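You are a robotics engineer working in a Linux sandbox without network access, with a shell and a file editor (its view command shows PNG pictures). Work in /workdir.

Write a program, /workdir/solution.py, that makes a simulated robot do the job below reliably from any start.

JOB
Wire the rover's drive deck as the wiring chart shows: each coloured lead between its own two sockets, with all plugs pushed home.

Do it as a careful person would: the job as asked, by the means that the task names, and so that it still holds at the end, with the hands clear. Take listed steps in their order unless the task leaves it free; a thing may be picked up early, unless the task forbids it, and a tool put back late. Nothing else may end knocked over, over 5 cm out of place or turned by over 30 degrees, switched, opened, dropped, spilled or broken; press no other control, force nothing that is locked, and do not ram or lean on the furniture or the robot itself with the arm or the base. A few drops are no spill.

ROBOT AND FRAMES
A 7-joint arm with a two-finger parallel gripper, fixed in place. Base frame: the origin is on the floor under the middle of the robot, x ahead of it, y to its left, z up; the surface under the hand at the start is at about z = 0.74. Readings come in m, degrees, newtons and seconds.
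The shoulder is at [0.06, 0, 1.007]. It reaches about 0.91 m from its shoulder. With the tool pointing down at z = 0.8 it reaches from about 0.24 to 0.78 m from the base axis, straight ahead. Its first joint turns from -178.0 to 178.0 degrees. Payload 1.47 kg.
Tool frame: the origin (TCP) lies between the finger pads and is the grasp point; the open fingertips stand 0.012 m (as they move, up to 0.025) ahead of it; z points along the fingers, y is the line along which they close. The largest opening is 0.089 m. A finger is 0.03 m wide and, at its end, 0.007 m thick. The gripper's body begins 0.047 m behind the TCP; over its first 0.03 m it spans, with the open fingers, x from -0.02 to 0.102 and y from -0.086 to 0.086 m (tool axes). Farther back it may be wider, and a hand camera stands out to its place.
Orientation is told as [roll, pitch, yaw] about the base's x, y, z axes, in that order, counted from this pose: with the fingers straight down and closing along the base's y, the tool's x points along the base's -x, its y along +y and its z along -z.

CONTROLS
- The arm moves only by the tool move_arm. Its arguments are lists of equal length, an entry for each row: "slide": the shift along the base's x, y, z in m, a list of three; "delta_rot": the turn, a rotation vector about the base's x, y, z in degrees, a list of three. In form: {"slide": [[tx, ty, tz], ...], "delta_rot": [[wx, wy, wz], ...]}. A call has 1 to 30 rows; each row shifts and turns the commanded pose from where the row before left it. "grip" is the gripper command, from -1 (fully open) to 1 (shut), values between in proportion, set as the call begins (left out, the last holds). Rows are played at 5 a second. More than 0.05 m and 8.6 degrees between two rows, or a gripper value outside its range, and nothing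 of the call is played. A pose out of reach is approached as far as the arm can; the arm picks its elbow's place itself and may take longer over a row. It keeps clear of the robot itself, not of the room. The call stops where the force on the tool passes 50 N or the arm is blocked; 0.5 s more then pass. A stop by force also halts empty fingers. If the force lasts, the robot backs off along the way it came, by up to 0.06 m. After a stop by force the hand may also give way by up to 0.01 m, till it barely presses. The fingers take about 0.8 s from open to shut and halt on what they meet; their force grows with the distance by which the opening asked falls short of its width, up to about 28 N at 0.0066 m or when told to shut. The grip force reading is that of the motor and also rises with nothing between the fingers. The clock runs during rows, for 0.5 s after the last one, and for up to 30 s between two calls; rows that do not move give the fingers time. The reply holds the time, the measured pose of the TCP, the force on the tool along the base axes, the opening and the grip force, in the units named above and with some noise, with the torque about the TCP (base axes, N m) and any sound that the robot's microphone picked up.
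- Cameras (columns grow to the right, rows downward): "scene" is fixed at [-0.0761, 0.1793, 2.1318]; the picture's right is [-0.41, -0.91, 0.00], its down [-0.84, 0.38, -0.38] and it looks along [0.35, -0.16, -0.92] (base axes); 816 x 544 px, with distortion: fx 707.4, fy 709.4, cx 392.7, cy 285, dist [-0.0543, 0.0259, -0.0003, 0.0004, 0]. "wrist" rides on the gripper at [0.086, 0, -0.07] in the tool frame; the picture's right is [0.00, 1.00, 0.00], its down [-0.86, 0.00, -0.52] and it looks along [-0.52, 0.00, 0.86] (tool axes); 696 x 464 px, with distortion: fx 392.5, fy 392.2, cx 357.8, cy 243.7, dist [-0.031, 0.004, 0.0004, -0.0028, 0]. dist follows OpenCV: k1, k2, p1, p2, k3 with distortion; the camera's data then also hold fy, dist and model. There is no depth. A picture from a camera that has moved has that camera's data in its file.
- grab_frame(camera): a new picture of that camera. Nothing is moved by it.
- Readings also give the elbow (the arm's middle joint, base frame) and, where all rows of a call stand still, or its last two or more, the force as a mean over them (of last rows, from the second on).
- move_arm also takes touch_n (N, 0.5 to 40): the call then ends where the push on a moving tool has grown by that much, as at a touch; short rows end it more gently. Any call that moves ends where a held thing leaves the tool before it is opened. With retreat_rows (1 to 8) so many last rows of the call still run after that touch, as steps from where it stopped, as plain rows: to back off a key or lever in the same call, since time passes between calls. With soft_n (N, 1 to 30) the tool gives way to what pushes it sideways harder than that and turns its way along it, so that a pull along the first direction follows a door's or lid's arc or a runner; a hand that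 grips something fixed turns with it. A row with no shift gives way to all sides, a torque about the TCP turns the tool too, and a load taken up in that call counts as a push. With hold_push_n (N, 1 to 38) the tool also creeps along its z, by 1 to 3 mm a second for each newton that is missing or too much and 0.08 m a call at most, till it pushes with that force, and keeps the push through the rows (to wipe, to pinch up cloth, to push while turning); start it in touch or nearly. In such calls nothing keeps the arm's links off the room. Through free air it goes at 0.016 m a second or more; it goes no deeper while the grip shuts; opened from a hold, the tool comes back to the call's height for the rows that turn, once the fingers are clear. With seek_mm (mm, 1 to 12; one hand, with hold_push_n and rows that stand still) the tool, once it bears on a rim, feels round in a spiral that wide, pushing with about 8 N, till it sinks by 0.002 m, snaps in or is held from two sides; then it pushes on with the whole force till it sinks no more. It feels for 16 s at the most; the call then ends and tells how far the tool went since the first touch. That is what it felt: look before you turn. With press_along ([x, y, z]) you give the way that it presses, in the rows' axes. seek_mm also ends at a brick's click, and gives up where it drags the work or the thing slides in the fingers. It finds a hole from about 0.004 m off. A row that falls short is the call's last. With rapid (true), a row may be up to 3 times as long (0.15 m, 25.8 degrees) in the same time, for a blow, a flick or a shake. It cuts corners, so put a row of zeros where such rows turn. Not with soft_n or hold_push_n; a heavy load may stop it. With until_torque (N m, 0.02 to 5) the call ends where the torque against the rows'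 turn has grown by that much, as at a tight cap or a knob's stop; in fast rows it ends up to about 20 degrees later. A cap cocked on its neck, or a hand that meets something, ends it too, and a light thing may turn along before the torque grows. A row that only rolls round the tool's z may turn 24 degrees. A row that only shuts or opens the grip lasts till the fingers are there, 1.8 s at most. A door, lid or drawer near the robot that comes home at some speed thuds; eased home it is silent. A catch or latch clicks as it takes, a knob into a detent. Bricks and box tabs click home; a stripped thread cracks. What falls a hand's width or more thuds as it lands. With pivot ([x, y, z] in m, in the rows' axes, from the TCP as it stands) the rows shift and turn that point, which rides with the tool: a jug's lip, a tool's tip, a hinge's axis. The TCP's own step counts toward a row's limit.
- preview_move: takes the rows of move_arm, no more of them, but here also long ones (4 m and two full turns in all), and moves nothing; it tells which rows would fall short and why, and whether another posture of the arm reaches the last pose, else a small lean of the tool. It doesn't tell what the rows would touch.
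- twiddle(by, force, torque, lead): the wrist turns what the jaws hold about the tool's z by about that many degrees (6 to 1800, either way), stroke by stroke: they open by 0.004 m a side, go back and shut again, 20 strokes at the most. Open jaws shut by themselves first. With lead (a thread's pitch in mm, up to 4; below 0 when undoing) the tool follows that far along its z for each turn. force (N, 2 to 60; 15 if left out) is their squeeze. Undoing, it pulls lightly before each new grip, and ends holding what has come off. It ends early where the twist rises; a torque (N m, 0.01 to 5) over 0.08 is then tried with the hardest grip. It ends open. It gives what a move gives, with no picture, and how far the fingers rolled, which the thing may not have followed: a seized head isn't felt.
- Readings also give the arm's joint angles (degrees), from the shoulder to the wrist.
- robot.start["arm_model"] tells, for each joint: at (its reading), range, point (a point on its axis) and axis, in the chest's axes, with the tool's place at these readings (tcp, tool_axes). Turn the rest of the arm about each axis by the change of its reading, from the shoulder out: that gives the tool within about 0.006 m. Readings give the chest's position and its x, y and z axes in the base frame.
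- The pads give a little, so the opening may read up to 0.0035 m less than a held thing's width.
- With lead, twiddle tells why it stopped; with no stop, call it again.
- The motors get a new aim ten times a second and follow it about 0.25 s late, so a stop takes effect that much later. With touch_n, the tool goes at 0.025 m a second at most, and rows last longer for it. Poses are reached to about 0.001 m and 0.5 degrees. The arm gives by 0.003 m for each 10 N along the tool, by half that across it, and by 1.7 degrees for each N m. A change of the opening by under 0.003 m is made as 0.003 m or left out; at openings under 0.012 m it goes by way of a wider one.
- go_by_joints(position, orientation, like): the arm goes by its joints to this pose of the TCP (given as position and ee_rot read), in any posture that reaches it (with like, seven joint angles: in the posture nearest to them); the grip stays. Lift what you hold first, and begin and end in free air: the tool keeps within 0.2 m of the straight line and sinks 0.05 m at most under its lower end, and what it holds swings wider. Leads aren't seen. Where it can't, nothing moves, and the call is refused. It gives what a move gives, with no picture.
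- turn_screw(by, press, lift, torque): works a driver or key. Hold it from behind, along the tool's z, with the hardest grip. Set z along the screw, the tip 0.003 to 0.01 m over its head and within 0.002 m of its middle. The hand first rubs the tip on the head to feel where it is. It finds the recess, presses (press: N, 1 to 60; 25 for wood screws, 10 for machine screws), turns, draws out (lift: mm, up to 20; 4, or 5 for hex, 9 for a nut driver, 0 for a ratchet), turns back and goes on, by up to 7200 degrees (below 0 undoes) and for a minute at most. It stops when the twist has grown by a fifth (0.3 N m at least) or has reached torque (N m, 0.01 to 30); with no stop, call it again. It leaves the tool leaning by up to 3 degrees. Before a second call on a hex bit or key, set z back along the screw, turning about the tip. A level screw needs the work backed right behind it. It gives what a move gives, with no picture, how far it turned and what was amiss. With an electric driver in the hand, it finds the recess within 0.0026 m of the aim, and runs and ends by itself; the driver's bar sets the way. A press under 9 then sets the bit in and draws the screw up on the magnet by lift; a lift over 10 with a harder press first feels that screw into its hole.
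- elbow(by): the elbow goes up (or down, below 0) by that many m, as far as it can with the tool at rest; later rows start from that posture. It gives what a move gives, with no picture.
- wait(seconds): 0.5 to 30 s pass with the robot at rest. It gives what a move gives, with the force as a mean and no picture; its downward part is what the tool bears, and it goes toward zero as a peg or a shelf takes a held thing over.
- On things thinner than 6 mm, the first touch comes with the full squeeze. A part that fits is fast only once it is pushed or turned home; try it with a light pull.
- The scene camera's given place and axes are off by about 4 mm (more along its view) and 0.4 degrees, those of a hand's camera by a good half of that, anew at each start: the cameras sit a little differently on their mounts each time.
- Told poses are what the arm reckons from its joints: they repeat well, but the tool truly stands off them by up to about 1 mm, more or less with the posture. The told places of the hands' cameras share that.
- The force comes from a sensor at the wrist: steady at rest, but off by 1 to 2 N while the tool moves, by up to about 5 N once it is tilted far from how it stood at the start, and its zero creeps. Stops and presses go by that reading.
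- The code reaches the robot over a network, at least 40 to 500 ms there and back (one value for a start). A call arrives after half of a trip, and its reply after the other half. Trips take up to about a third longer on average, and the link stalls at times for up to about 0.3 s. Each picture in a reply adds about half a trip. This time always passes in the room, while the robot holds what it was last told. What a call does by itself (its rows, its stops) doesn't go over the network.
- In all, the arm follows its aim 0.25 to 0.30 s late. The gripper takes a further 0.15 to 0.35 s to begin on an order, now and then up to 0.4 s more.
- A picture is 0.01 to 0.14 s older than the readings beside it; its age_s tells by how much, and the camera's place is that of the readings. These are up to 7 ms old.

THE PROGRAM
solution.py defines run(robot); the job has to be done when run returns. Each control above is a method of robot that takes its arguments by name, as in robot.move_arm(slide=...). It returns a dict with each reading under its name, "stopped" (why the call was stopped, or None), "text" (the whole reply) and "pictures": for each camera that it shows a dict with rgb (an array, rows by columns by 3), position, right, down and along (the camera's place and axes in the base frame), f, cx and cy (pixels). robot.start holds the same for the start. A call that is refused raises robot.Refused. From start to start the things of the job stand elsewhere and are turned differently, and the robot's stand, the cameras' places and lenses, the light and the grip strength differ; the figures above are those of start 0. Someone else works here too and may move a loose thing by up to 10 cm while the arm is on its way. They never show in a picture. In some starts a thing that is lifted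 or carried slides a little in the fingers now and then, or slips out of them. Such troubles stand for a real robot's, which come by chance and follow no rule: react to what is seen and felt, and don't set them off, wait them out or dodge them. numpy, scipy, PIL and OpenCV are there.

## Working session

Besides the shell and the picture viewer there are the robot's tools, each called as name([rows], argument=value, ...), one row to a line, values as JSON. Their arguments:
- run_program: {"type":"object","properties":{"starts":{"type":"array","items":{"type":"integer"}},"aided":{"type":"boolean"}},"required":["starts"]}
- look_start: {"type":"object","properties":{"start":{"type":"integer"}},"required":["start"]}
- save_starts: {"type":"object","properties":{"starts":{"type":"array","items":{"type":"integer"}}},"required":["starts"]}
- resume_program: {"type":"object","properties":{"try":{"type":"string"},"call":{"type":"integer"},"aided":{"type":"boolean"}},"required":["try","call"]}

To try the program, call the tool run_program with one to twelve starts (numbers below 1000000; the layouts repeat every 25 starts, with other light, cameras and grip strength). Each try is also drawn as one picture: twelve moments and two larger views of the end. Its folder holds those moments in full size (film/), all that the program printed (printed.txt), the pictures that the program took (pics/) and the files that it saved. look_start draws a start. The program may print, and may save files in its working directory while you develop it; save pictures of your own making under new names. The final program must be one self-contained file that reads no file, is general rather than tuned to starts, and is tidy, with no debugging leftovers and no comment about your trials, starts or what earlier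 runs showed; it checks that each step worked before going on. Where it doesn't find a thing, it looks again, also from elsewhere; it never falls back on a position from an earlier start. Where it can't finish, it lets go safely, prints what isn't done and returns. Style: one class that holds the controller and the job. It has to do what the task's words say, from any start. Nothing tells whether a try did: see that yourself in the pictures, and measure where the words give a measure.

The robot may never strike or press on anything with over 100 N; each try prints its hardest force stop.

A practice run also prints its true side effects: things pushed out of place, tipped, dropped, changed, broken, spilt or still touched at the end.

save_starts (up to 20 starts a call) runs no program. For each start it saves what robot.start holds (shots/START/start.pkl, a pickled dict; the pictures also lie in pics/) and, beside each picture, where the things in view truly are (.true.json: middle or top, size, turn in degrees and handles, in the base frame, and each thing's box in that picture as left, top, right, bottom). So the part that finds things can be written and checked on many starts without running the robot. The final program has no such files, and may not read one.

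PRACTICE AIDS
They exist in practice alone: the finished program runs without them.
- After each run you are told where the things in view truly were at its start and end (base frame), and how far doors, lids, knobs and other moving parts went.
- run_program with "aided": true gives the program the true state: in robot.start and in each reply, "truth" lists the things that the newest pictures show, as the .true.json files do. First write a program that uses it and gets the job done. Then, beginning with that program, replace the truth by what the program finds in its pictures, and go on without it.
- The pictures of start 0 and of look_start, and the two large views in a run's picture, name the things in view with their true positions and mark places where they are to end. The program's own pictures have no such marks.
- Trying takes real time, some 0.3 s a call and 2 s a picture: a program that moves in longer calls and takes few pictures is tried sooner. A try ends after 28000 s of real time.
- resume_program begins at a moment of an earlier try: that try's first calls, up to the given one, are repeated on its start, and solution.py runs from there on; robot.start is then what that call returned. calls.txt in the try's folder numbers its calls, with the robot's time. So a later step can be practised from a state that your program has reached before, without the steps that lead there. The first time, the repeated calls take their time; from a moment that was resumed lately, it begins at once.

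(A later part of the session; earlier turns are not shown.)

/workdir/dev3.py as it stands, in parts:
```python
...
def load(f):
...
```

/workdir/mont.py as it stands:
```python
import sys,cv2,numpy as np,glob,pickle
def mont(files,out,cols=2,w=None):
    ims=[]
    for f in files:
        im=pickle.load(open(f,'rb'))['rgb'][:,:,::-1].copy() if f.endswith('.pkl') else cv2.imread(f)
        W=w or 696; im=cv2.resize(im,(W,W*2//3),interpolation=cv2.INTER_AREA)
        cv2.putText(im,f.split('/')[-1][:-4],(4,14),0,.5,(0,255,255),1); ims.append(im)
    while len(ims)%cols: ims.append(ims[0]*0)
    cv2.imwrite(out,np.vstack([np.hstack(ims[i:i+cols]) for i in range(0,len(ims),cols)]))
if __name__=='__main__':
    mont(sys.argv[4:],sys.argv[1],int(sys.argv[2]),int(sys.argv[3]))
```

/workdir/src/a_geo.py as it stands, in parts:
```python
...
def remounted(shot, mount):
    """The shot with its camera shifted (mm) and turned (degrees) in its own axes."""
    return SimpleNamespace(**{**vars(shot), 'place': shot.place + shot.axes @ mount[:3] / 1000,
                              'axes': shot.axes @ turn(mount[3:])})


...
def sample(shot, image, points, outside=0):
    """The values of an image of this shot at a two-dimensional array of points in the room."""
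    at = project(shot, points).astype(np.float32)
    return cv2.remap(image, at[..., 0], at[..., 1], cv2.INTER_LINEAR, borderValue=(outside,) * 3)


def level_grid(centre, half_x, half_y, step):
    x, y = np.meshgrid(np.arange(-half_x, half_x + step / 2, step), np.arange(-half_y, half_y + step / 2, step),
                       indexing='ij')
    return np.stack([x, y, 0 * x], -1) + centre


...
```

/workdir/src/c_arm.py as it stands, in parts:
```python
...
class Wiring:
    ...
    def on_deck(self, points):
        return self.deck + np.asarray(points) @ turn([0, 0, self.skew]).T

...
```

```bash
cd /workdir && cat dev3.py | head -30; python3 - <<'E'
import pickle
s=pickle.load(open('shots/0/start.pkl','rb'))
am=s['arm_model']; print(am if not isinstance(am,dict) else {k:(v if k!='joints' else [j['range'] for j in v]) for k,v in am.items()})
E
python3 - <<'E'
from dev3 import *
import cv2
for f in ['021_start5/q020','021_start5/q019','021_start14/q033']:
    w,shot=load('runs/'+f+'.pkl')[:2]
    g=w.on_deck(level_grid(np.array([-.105,.172,-.0285]),.02,.02,.0001))
    im=sample(shot,shot.rgb,g); cv2.imwrite('v/b_%s.png'%f[-3:],(im[...,::-1]*255).clip(0,255))
E
python3 mont.py v/a.png 3 400 v/b_020.png v/b_019.png v/b_033.png
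```

```text
import pickle,glob,time,os,sys,numpy as np
np.set_printoptions(precision=4,suppress=True,linewidth=180)
exec(compile(''.join(open(f).read() for f in sorted(glob.glob('/workdir/src/[a-e]_*.py'))),'src','exec'))
class FakeRobot:
    def grab_frame(s,camera): return {'pictures':{'wrist':s.q},'text':''}
def load(f):
    "returns a Wiring in the state of that picture, the shot and the record"
    q=pickle.load(open(f,'rb'))
    if q['rgb'] is None: q['rgb']=cv2.imread(f[:-4]+'.png')[...,::-1].copy()
    r=FakeRobot(); r.q=q
    r.start=dict(position=q['tcp'],ee_rot=Rotation.from_matrix(q['R']@tool_axes(180,0).T).as_euler('xyz',degrees=True),force=[0,0,0],moment=[0,0,0],text='',opening=q.get('opening',.016))
    r.start['joint angles']=[0]*7
    w=Wiring(r)
    if 'deck' in q:
        w.mount,w.white,w.deck,w.skew,w.chart,w.seated=[q[k] for k in('mount','white','deck','skew','chart','seated')]; w.found_deck=w.white is not None
        w.held=SimpleNamespace(**q['held']) if q['held'] else None
    return w,w.look(),q
def true_plug(q,colour,near,r=.06):
    P=[x for x in q['truth'] or [] if x['name']==colour+' plug' and np.linalg.norm(np.array(x['centre'])-near)<r]
    return min(P,key=lambda x:np.linalg.norm(np.array(x['centre'])-near)) if P else None
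{'at': [64.2, -33.69, -32.98, 137.2, -18.48, 72.87, -138.59], 'range': [[-175.0, 175.0], [-116.0, 118.0], [-175.0, 175.0], [-3.0, 181.0], [-175.0, 175.0], [-95.0, 178.0], [-175.0, 175.0]], 'point': [[0.06, 0.0, 0.0], [0.06, 0.0, 0.0], [-0.0108, -0.1463, 0.2438], [0.0309, -0.1258, 0.2682], [0.3088, 0.0868, 0.2377], [0.3088, 0.0868, 0.2377], [0.3658, 0.137, 0.1407]], 'axis': [[0.0, 0.0, 1.0], [-0.9003, 0.4353, 0.0], [-0.2415, -0.4994, 0.832], [-0.5581, 0.7729, 0.302], [0.7166, 0.6324, -0.2943], [-0.6619, 0.7496, -0.001], [0.0009, -0.0006, -1.0]], 'slides': [False, False, False, False, False, False, False], 'tcp': [0.366, 0.1369, -0.0091], 'tool_axes': [[-1.0, -0.0007, -0.0009], [-0.0007, 1.0, -0.0006], [0.0009, -0.0006, -1.0]]}[ WARN:0@0.412] global loadsave.cpp:1063 imwrite_ Unsupported depth image for selected encoder is fallbacked to CV_8U.
```

View /workdir/v/a.png

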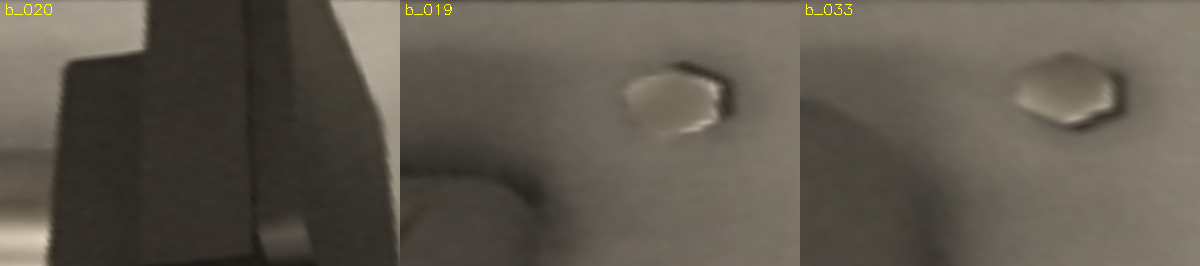

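```bash
cd /workdir && python3 - <<'E'
from dev3 import *
import cv2
ims=[]
for run in ['021_start5','021_start14']:
  w,_,_=load(f'runs/{run}/q012.pkl')
  for n in (4,6):
    w2,shot,q=load(f'runs/{run}/q{n:03d}.pkl'); shot=remounted(shot,w.mount)
    g=w.on_deck(level_grid(np.array([0,0,-.0285]),.15,.22,.0005))
    im=(sample(shot,shot.rgb,g)[...,::-1]*255).clip(0,255).astype(np.uint8).copy()
    for x in (-.118,.118,-.125,.125): cv2.line(im,(0,int((x+.15)/.0005)),(60,int((x+.15)/.0005)),(0,0,255) if abs(x)<.12 else (255,0,0),1); cv2.line(im,(820,int((x+.15)/.0005)),(880,int((x+.15)/.0005)),(0,0,255) if abs(x)<.12 else (255,0,0),1)
    for y in (-.185,.185,-.195,.195): cv2.line(im,(int((y+.22)/.0005),0),(int((y+.22)/.0005),60),(0,0,255) if abs(y)<.19 else (255,0,0),1); cv2.line(im,(int((y+.22)/.0005),540),(int((y+.22)/.0005),600),(0,0,255) if abs(y)<.19 else (255,0,0),1)
    ims.append(im)
cv2.imwrite('v/a.png',np.vstack([np.hstack(ims[:2]),np.hstack(ims[2:])]))
E
grep -i -A12 '"name": "[a-z ]*deck' shots/5/pics/*scene.true.json | head -40
```

```text
(no output)
```

View /workdir/v/a.png

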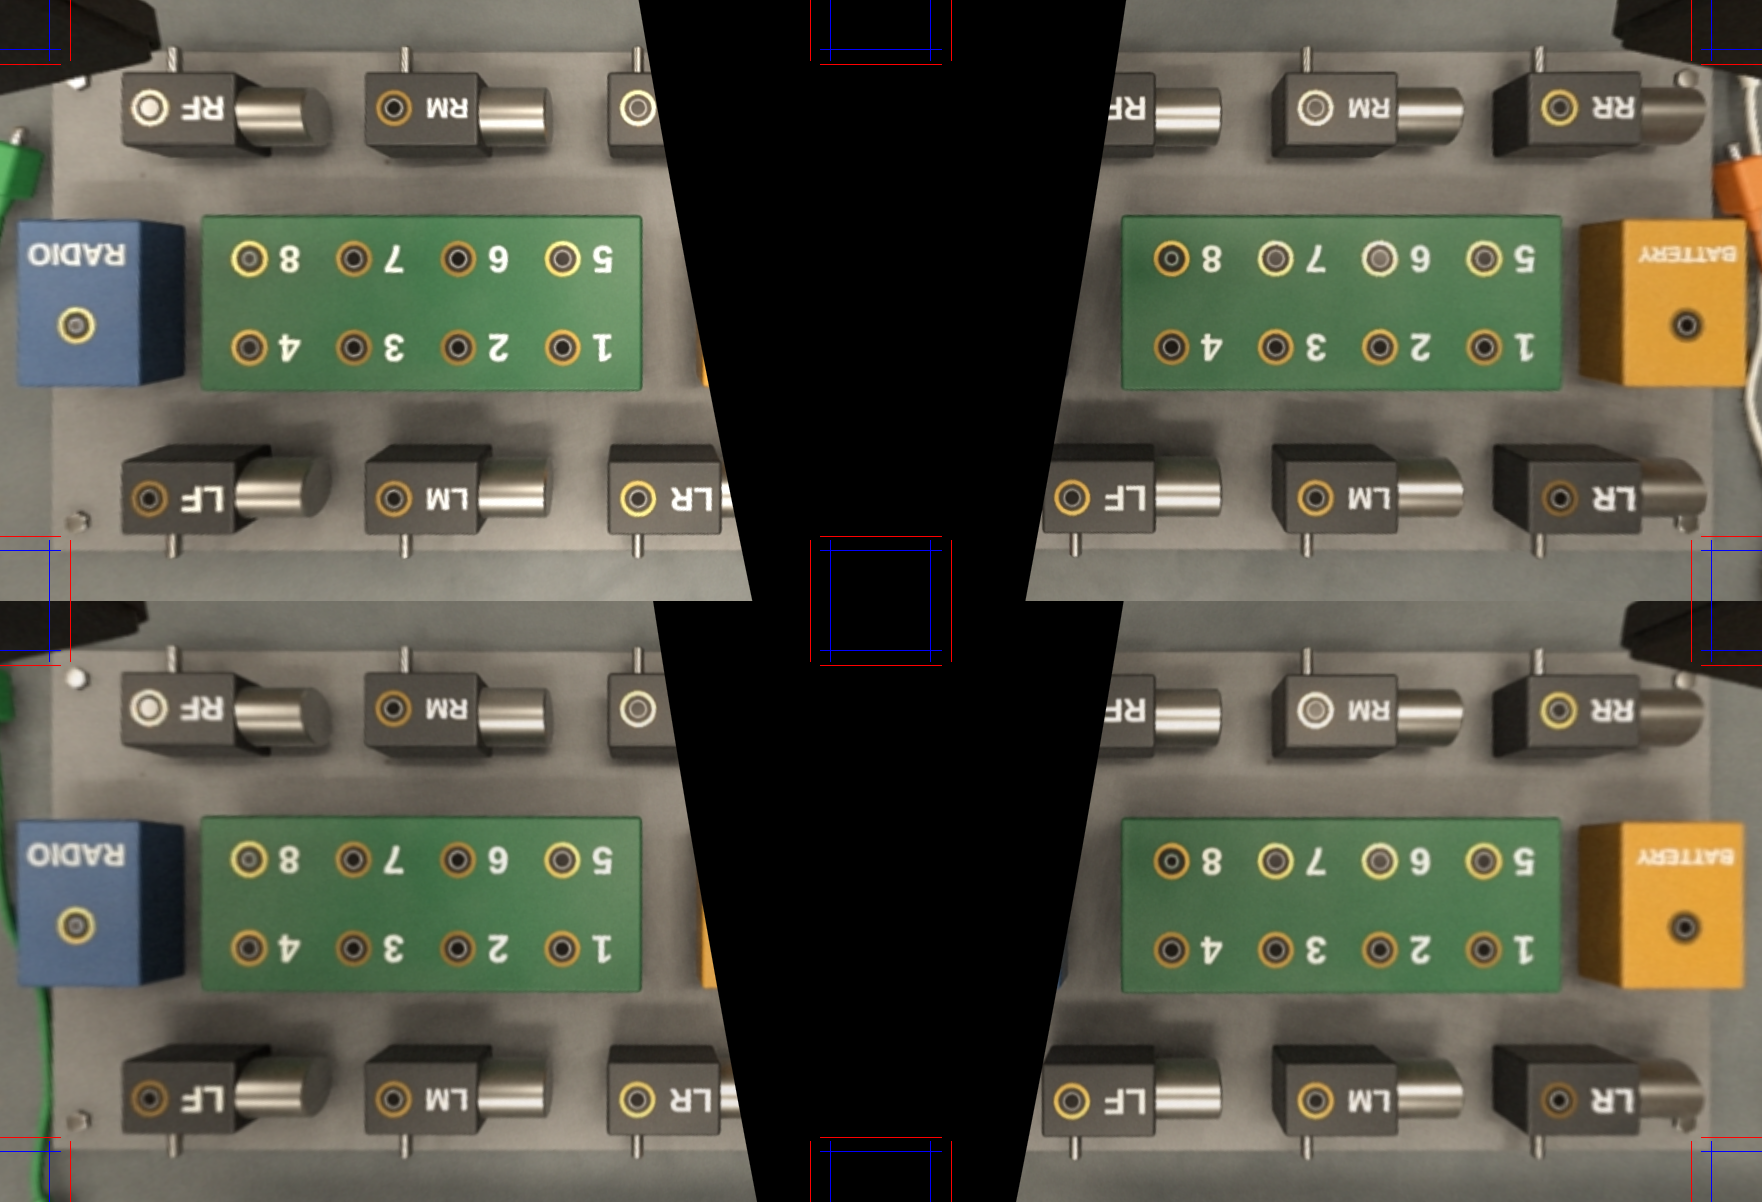

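```bash
cd /workdir && ls shots/5 shots/5/pics; python3 - <<'E'
import json,glob
for f in glob.glob('shots/5/pics/*true.json'):
    d=json.load(open(f)); d=d if isinstance(d,list) else d.get('things',d)
    for x in d:
        if 'plug' not in x['name']: print({k:v for k,v in x.items() if k!='box'})
E
grep -n "PLATE\|beside_plate" src/*.py; cat src/b_see.py
```

```text
shots/5:
pics
start.pkl

shots/5/pics:
000_scene.json
000_scene.png
000_scene.true.json
000_wrist.json
000_wrist.png
000_wrist.true.json
{'name': 'red lead', 'centre': [0.478, 0.344, 0.744], 'corners': [[0.594, 0.338, 0.748], [0.362, 0.349, 0.748], [0.362, 0.349, 0.748], [0.594, 0.338, 0.748]], 'top_z': 0.748}
{'name': 'yellow lead', 'centre': [0.469, -0.349, 0.744], 'corners': [[0.585, -0.345, 0.748], [0.353, -0.354, 0.748], [0.353, -0.354, 0.748], [0.585, -0.345, 0.748]], 'top_z': 0.748}
{'name': 'blue lead', 'centre': [0.49, 0.455, 0.744], 'corners': [[0.605, 0.471, 0.748], [0.376, 0.438, 0.748], [0.376, 0.438, 0.748], [0.605, 0.471, 0.748]], 'top_z': 0.748}
{'name': 'white lead', 'centre': [0.503, 0.22, 0.744], 'corners': [[0.619, 0.23, 0.748], [0.387, 0.21, 0.748], [0.387, 0.21, 0.748], [0.619, 0.23, 0.748]], 'top_z': 0.748}
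{'name': 'green lead', 'centre': [0.562, -0.25, 0.744], 'corners': [[0.45, -0.218, 0.748], [0.45, -0.218, 0.748], [0.673, -0.283, 0.748], [0.673, -0.283, 0.748]], 'top_z': 0.748}
{'name': 'orange lead', 'centre': [0.568, 0.248, 0.744], 'corners': [[0.679, 0.283, 0.748], [0.458, 0.213, 0.748], [0.458, 0.213, 0.748], [0.679, 0.283, 0.748]], 'top_z': 0.748}
{'name': 'red lead', 'centre': [0.478, 0.344, 0.744], 'corners': [[0.594, 0.338, 0.748], [0.362, 0.349, 0.748], [0.362, 0.349, 0.748], [0.594, 0.338, 0.748]], 'top_z': 0.748}
{'name': 'yellow lead', 'centre': [0.469, -0.349, 0.744], 'corners': [[0.585, -0.345, 0.748], [0.353, -0.354, 0.748], [0.353, -0.354, 0.748], [0.585, -0.345, 0.748]], 'top_z': 0.748}
{'name': 'blue lead', 'centre': [0.49, 0.455, 0.744], 'corners': [[0.605, 0.471, 0.748], [0.376, 0.438, 0.748], [0.376, 0.438, 0.748], [0.605, 0.471, 0.748]], 'top_z': 0.748}
{'name': 'white lead', 'centre': [0.503, 0.22, 0.744], 'corners': [[0.619, 0.23, 0.748], [0.387, 0.21, 0.748], [0.387, 0.21, 0.748], [0.619, 0.23, 0.748]], 'top_z': 0.748}
{'name': 'green lead', 'centre': [0.562, -0.25, 0.744], 'corners': [[0.45, -0.218, 0.748], [0.45, -0.218, 0.748], [0.673, -0.283, 0.748], [0.673, -0.283, 0.748]], 'top_z': 0.748}
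{'name': 'orange lead', 'centre': [0.568, 0.248, 0.744], 'corners': [[0.679, 0.283, 0.748], [0.458, 0.213, 0.748], [0.458, 0.213, 0.748], [0.679, 0.283, 0.748]], 'top_z': 0.748}
src/a_geo.py:27:PLATE = (.118, .185, .004)
src/c_arm.py:130:        if self.arches() and self.tcp[2] < self.deck[2] + OVER_ARCHES - .01 and self.beside_plate(self.tcp) < .06:
src/c_arm.py:172:    def beside_plate(self, point):
src/c_arm.py:174:        return box_distance(((point - self.deck) @ turn([0, 0, self.skew]))[:2], np.negative(PLATE[:2]), PLATE[:2])
src/c_arm.py:183:        boxes = [((-PLATE[0], -PLATE[1], -1), (*PLATE[:2], PLATE[2] - DECK_HEIGHT))]
src/d_job.py:65:        back = -axes @ in_tool(-38 if self.beside_plate(plug[:3]) > .02 else -np.clip(tilt, 0, 38))
src/d_job.py:81:            direct = grasp.off < (1 if self.beside_plate(plug[:3]) > .02 else .3) and self.passable([grasp.before, grasp.pose])
src/d_job.py:111:            goals = self.route(side if self.beside_plate(side[0]) > .01 else at_height(side, self.deck[2] + .18))
src/d_job.py:202:                    + 1000 * max(0, .04 - self.beside_plate(end)) + 1000 * max(0, .05 - self.room(end[None] + .02 * UP)[0])


def cover(shot, solids):
    """A mask of the pixels that the convex hulls of some sets of points take up."""
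    mask = np.zeros(shot.rgb.shape[:2], np.uint8)
    for points in solids:
        if ((points - shot.place) @ shot.axes[:, 2]).min() > .01:
            cv2.fillConvexPoly(mask, cv2.convexHull(project(shot, points).astype(np.int32)), 1)
    return mask.astype(np.float32)


def finger_solids(opening):
    """Hulls round the two fingers and their knuckles, in the tool frame."""
    tip = FINGERTIP + .002 - .012 * (opening / .089) ** 2
    inner = opening / 2 - .001
    parts = [np.vstack([corners((-.017, .017), (inner, inner + .011), (tip,)),
                        corners((-.017, .017), (inner, inner + .026), (tip - .035, tip - .07))]),
             corners((-.02, .02), (inner, inner + .042), (tip - .042, tip - .08))]
    return [part * (1, side, 1) for part in parts for side in (-1, 1)]


def table_white(shot):
    """The colour of the grey table, which fills most of the picture."""
    pixels = shot.rgb[shot.clear > .5][::7]
    grey = (np.ptp(pixels, axis=1) < .22 * pixels.max(1)) & (pixels.max(1) > .2)
    return np.median(pixels[grey], axis=0)


def develop(shot, white):
    """Adds hue, saturation, value and the table's brightness nearby, all with the table taken as neutral."""
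    shot.ceiling = 1 / white.max()
    rgb = np.minimum(shot.rgb / white, shot.ceiling).astype(np.float32)
    _, shot.tint, shot.value = cv2.split(cv2.cvtColor(rgb, cv2.COLOR_RGB2HSV))
    bare = (shot.tint < .18) * (shot.value > .5) * (shot.value < min(1.35, .9 * shot.ceiling)) * shot.clear + 1e-3
    size = (int(np.clip(.07 * shot.lens[0, 0] / shot.range, 35, 151)),) * 2
    shot.ground = cv2.blur(bare * np.clip(shot.value, .5, 1.35), size) / cv2.blur(bare, size)
    burnt = np.maximum(shot.rgb / white, (shot.rgb > .985) * 1.8 * shot.ground[..., None])
    shot.hsv = cv2.cvtColor(burnt.astype(np.float32), cv2.COLOR_RGB2HSV)


def likeness(shot, colour):
    """How much each pixel looks like a lead of this colour, from 0 to 1."""
    if colour not in shot.maps:
        if COLOURS[colour] is None:
            span = np.maximum(np.minimum(1.9 * shot.ground, shot.ceiling) - shot.ground, .15)
            found = ramp((shot.value - shot.ground) / span, .2, .6) * ramp(shot.tint, .24, .16)
        else:
            hue, saturation, value = cv2.split(shot.hsv)
            low, high, usual = COLOURS[colour]
            off = np.abs(wrap(hue - (low + high) / 2)) - (high - low) / 2
            found = ramp(off, 2.5, -1.5) * ramp(saturation, .35 * usual, .7 * usual) * ramp(saturation * value, .08, .2)
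        shot.maps[colour] = (found * shot.clear).astype(np.float32)
    return shot.maps[colour]


def outline(shot, pixels, solids, blur):
    """How far each pixel lies inside the picture of some convex solids, from 0 to 1."""
    inside = np.zeros(len(pixels))
    for points in solids:
        hull = cv2.convexHull(project(shot, points).astype(np.float32))[:, 0].astype(float)
        normals = unit((np.roll(hull, -1, 0) - hull)[:, ::-1] * (1, -1))
        beyond = (pixels @ normals.T - (hull * normals).sum(1)).max(1)
        inside = np.maximum(inside, np.clip(.5 - (beyond - BLEED) / blur, 0, 1))
    return inside


def plug_solids(plug, parts=(BODY, SLEEVE, STUB)):
    axes = plug_axes(plug)
    return [plug[:3] + part @ axes.T for part in parts]


def patch_round(shot, colour, point):
    """Pixels round a point, how much they look like the colour, how far they count, and pixels to a metre."""
    scale = shot.lens[0, 0] / max((point - shot.place) @ shot.axes[:, 2], .05)
    reach, step = .036 * scale, max(1, int(scale / 1100))
    offsets = np.mgrid[-int(reach):int(reach) + 1:step, -int(reach):int(reach) + 1:step].reshape(2, -1).T
    pixels = offsets[np.hypot(*offsets.T) < reach] + project(shot, point).astype(int)
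    pixels = pixels[((pixels >= 0) & (pixels < shot.rgb.shape[1::-1])).all(1)]
    at = pixels[:, 1], pixels[:, 0]
    others = np.max([likeness(shot, other)[at] for other in COLOURS if other not in (colour, 'white')], axis=0)
    weight = shot.clear[at] * (1 - shot.mimics[colour][at]) * (1 - .6 * others)
    return pixels.astype(float), likeness(shot, colour)[at], weight, scale, step


def fit_plug(shots, colour, guess, table):
    """The pose of a loose plug that best explains the pictures, and how well it does so, up to 1."""
    units = np.array([.001, .001, .001, 4, 4, 8])
    plug = np.array(guess, float)
    for blur, flat in ((.005, False), (.0016, False), (.0016, True)):
        if flat and (abs(plug[4]) > 8 or plug[2] > table + .0115):
            break
        patches = [patch_round(shot, colour, plug[:3]) for shot in shots]

        def misfit(change, start=plug, patches=patches, blur=blur, flat=flat):
            trial = start + change * units
            solids = plug_solids(trial)
            errors = [(outline(shot, pixels, solids, max(blur * scale, 2)) - like) * weight * step * 1100 / scale
                      for shot, (pixels, like, weight, scale, step) in zip(shots, patches)]
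            length, radius = PINS[colour]
            lowest = min(solids[0][:, 2].min(), trial[2] - (length - radius) * np.sin(np.radians(trial[4])) - radius) - table
            firm = 300 if flat else 1 if len(shots) > 1 else 3
            afloat = firm * np.arcsinh(lowest / .008) if len(shots) > 1 else lowest / .0003
            return np.concatenate(errors + [[min(lowest, 0) / .0007, afloat, firm * trial[4] / 60, firm * trial[5] / 20]])

        plug = plug + units * least_squares(misfit, np.zeros(6), jac=slopes(misfit), max_nfev=12,
                                            xtol=1e-2, ftol=1e-3).x
    marks = []
    for shot, (pixels, like, weight, scale, step) in zip(shots, patches):
        body, tail = (outline(shot, pixels, plug_solids(plug, parts), 1) for parts in ((BODY,), (SLEEVE, STUB)))
        rim = outline(shot, pixels, plug_solids(plug, (BODY * (1.4, 1.7, 1.7),)), 1) * (1 - body) * (1 - tail)
        tail = tail * (1 - body)
        fill, spill, cord = ((like * weight) @ part / (weight @ part + 1) for part in (body, rim, tail))
        seen = min(weight @ body / (.024 * .016), weight @ rim / (.024 * .016)) * (step / scale) ** 2
        marks.append((fill - spill - .5 * max(0.0, .5 - cord)) * ramp(seen, .2, .55))
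    return plug, float(min(marks))


def locate_plug(shots, colour, lump, table):
    """The best fit of a plug, lying, tail up or standing, to a lump of its colour in the last picture."""
    sight = unit(lump - shots[-1].place)
    fits = []
    for dip in (0, 30, 65):
        rest = table + max(.008, .003 + .021 * np.sin(np.radians(dip)))
        heights = rest + (np.arange(0, .05, .004) if len(shots) > 1 else np.zeros(1))
        plugs = np.array([(*(lump + sight * (z - lump[2]) / sight[2]), yaw, dip, 0) for z in heights for yaw in range(0, 360, 10)])
        spine = plugs[:, None, :3] - np.arange(-.008, .032, .003)[:, None] * plug_axes(plugs.T)[:, None, :, 0]
        score = sum(sample(shot, cv2.blur(likeness(shot, colour), (3, 3)), spine).mean(1) for shot in shots)
        fits.append(fit_plug(shots, colour, plugs[score.argmax()], table))
        if fits[-1][1] > .85 or fits[-1][1] < .2:
            break
    return max(fits, key=lambda fit: fit[1])


def slopes(function, step=.15):
    """The Jacobian of a function by steps that are wide enough to see past the pixel grid."""
    def jacobian(at):
        here = function(at)
        return np.stack([(function(at + step * way) - here) / step for way in np.eye(len(at))], axis=1)
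    return jacobian


def lumps(shot, colour, centre, reach, table):
    """Where patches of a colour that could be plugs show on the table, within reach of a point."""
    grid = level_grid(np.array([centre[0], centre[1], table + .009]), reach, reach, .0015)
    like = sample(shot, likeness(shot, colour) * (1 - shot.mimics[colour]), grid)
    lump = cv2.GaussianBlur(like, (0, 0), 4) * (cv2.blur(like, (35, 35)) < .42)
    found = []
    while lump.max() > .45 and len(found) < 6:
        found.append(grid[np.unravel_index(lump.argmax(), lump.shape)])
        lump[np.linalg.norm(grid - found[-1], axis=-1) < .026] = 0
    return found


def bare(shot, points, colour=None):
    """How much of a two-dimensional array of points shows bare table, or else the lead of one colour."""
    plain = ((shot.tint < .2) * (np.abs(shot.value / shot.ground - 1) < .3) * shot.clear).astype(np.float32)
    if colour:
        plain = np.maximum(plain, cv2.dilate(likeness(shot, colour), np.ones((5, 5))))
    return sample(shot, plain, points).mean()


def one_lead(shot, colour, first, second):
    """Whether two plugs are joined by a cord of their colour, which other leads may cross."""
    if not .03 < np.linalg.norm(first[:3] - second[:3]) < .31:
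        return False
    cord = cv2.dilate((likeness(shot, colour) > .25).astype(np.uint8), np.ones((13, 13)))
    columns, rows = np.clip(project(shot, [first[:3], second[:3]]).astype(int), 0, np.array(cord.shape[::-1]) - 1).T
    return len(set(cv2.connectedComponents(cord)[1][rows, columns])) == 1


def socket_empty(shot, mouth, colour):
    """Whether a picture shows a socket's ring, and no plug over it."""
    body = sample(shot, likeness(shot, colour), level_grid(mouth + PROUD * UP, .006, .006, .002)).mean()
    return body < .2 and ring_centre(shot, mouth, .002)[1] > .045


def chart_points(pose, across, along):
    """Points on the chart's face; its pose is x, y of the middle of its foot, z of the table, and its bearing."""
    pose = np.asarray(pose)[..., None, :]
    angle, lean = np.radians(pose[..., 3]), np.radians(CHART.lean)
    back = along * np.sin(lean)
    return np.stack([pose[..., 0] + back * np.cos(angle) - across * np.sin(angle),
                     pose[..., 1] + back * np.sin(angle) + across * np.cos(angle),
                     pose[..., 2] + along * np.cos(lean)], -1)


def drawn(pose, places):
    """Where the chart draws places of the deck."""
    places = np.asarray(places)
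    return chart_points(pose, places[:, 1], CHART.middle + CHART.squeeze * places[:, 0])


def find_chart(shot, near):
    """The chart's pose, from the green, amber and blue blocks that it draws, and how well they match."""
    def match(poses, blur, step):
        total = 0
        for x0, x1, y0, y1, colours in BLOCKS[:3]:
            places = corners(np.arange(x0 - .012 + step / 2, x1 + .012, step), np.arange(y0 - .012 + step / 2, y1 + .012, step))
            inside = (places[:, 0] > x0) & (places[:, 0] < x1) & (places[:, 1] > y0) & (places[:, 1] < y1)
            like = sample(shot, maps[colours, blur], drawn(poses, places))
            total = total + (like[:, inside].mean(1) - like[:, ~inside].mean(1)) / 3
        return total

    maps = {(colours, blur): cv2.GaussianBlur(np.minimum(1, sum(likeness(shot, c) for c in colours)), (0, 0), blur)
            for *_, colours in BLOCKS[:3] for blur in (4, 1)}
    poses = corners(near[0] + np.arange(-.09, .14, .012), near[1] + np.arange(-.25, .25, .012), near[2:3], range(-30, 31, 5))
    pose = poses[match(poses, 4, .012).argmax()]
    units = np.array([[.005, 0, 0, 0], [0, .005, 0, 0], [0, 0, 0, 2]])
    best = minimize(lambda change: -match((pose + change @ units)[None], 1, .003)[0], np.zeros(3), method='Nelder-Mead',
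                    options={'initial_simplex': np.vstack([np.zeros(3), np.eye(3)]), 'xatol': .05})
    return pose + best.x @ units, -best.fun


def read_dots(shot, pose, sockets):
    """Which socket the chart gives to each colour, or None unless each dot plainly has its own colour."""
    spread = corners((-.003, 0, .003), (-.003, 0, .003))
    dots = np.array([drawn(pose, np.array(place) + spread) for place in sockets.values()])
    if sample(shot, shot.clear, dots).min() < .99:
        return None
    pale = ramp(sample(shot, shot.tint, dots), .26, .18) * ramp(sample(shot, shot.value, dots), .7, .9)
    votes = np.array([(sample(shot, likeness(shot, colour), dots) if COLOURS[colour] else pale).mean(1)
                      for colour in COLOURS])
    rows, columns = linear_sum_assignment(-votes)
    if np.sort(votes[rows, columns])[1] < .5:
        return None
    return dict(zip(COLOURS, (list(sockets)[column] for column in columns)))
```

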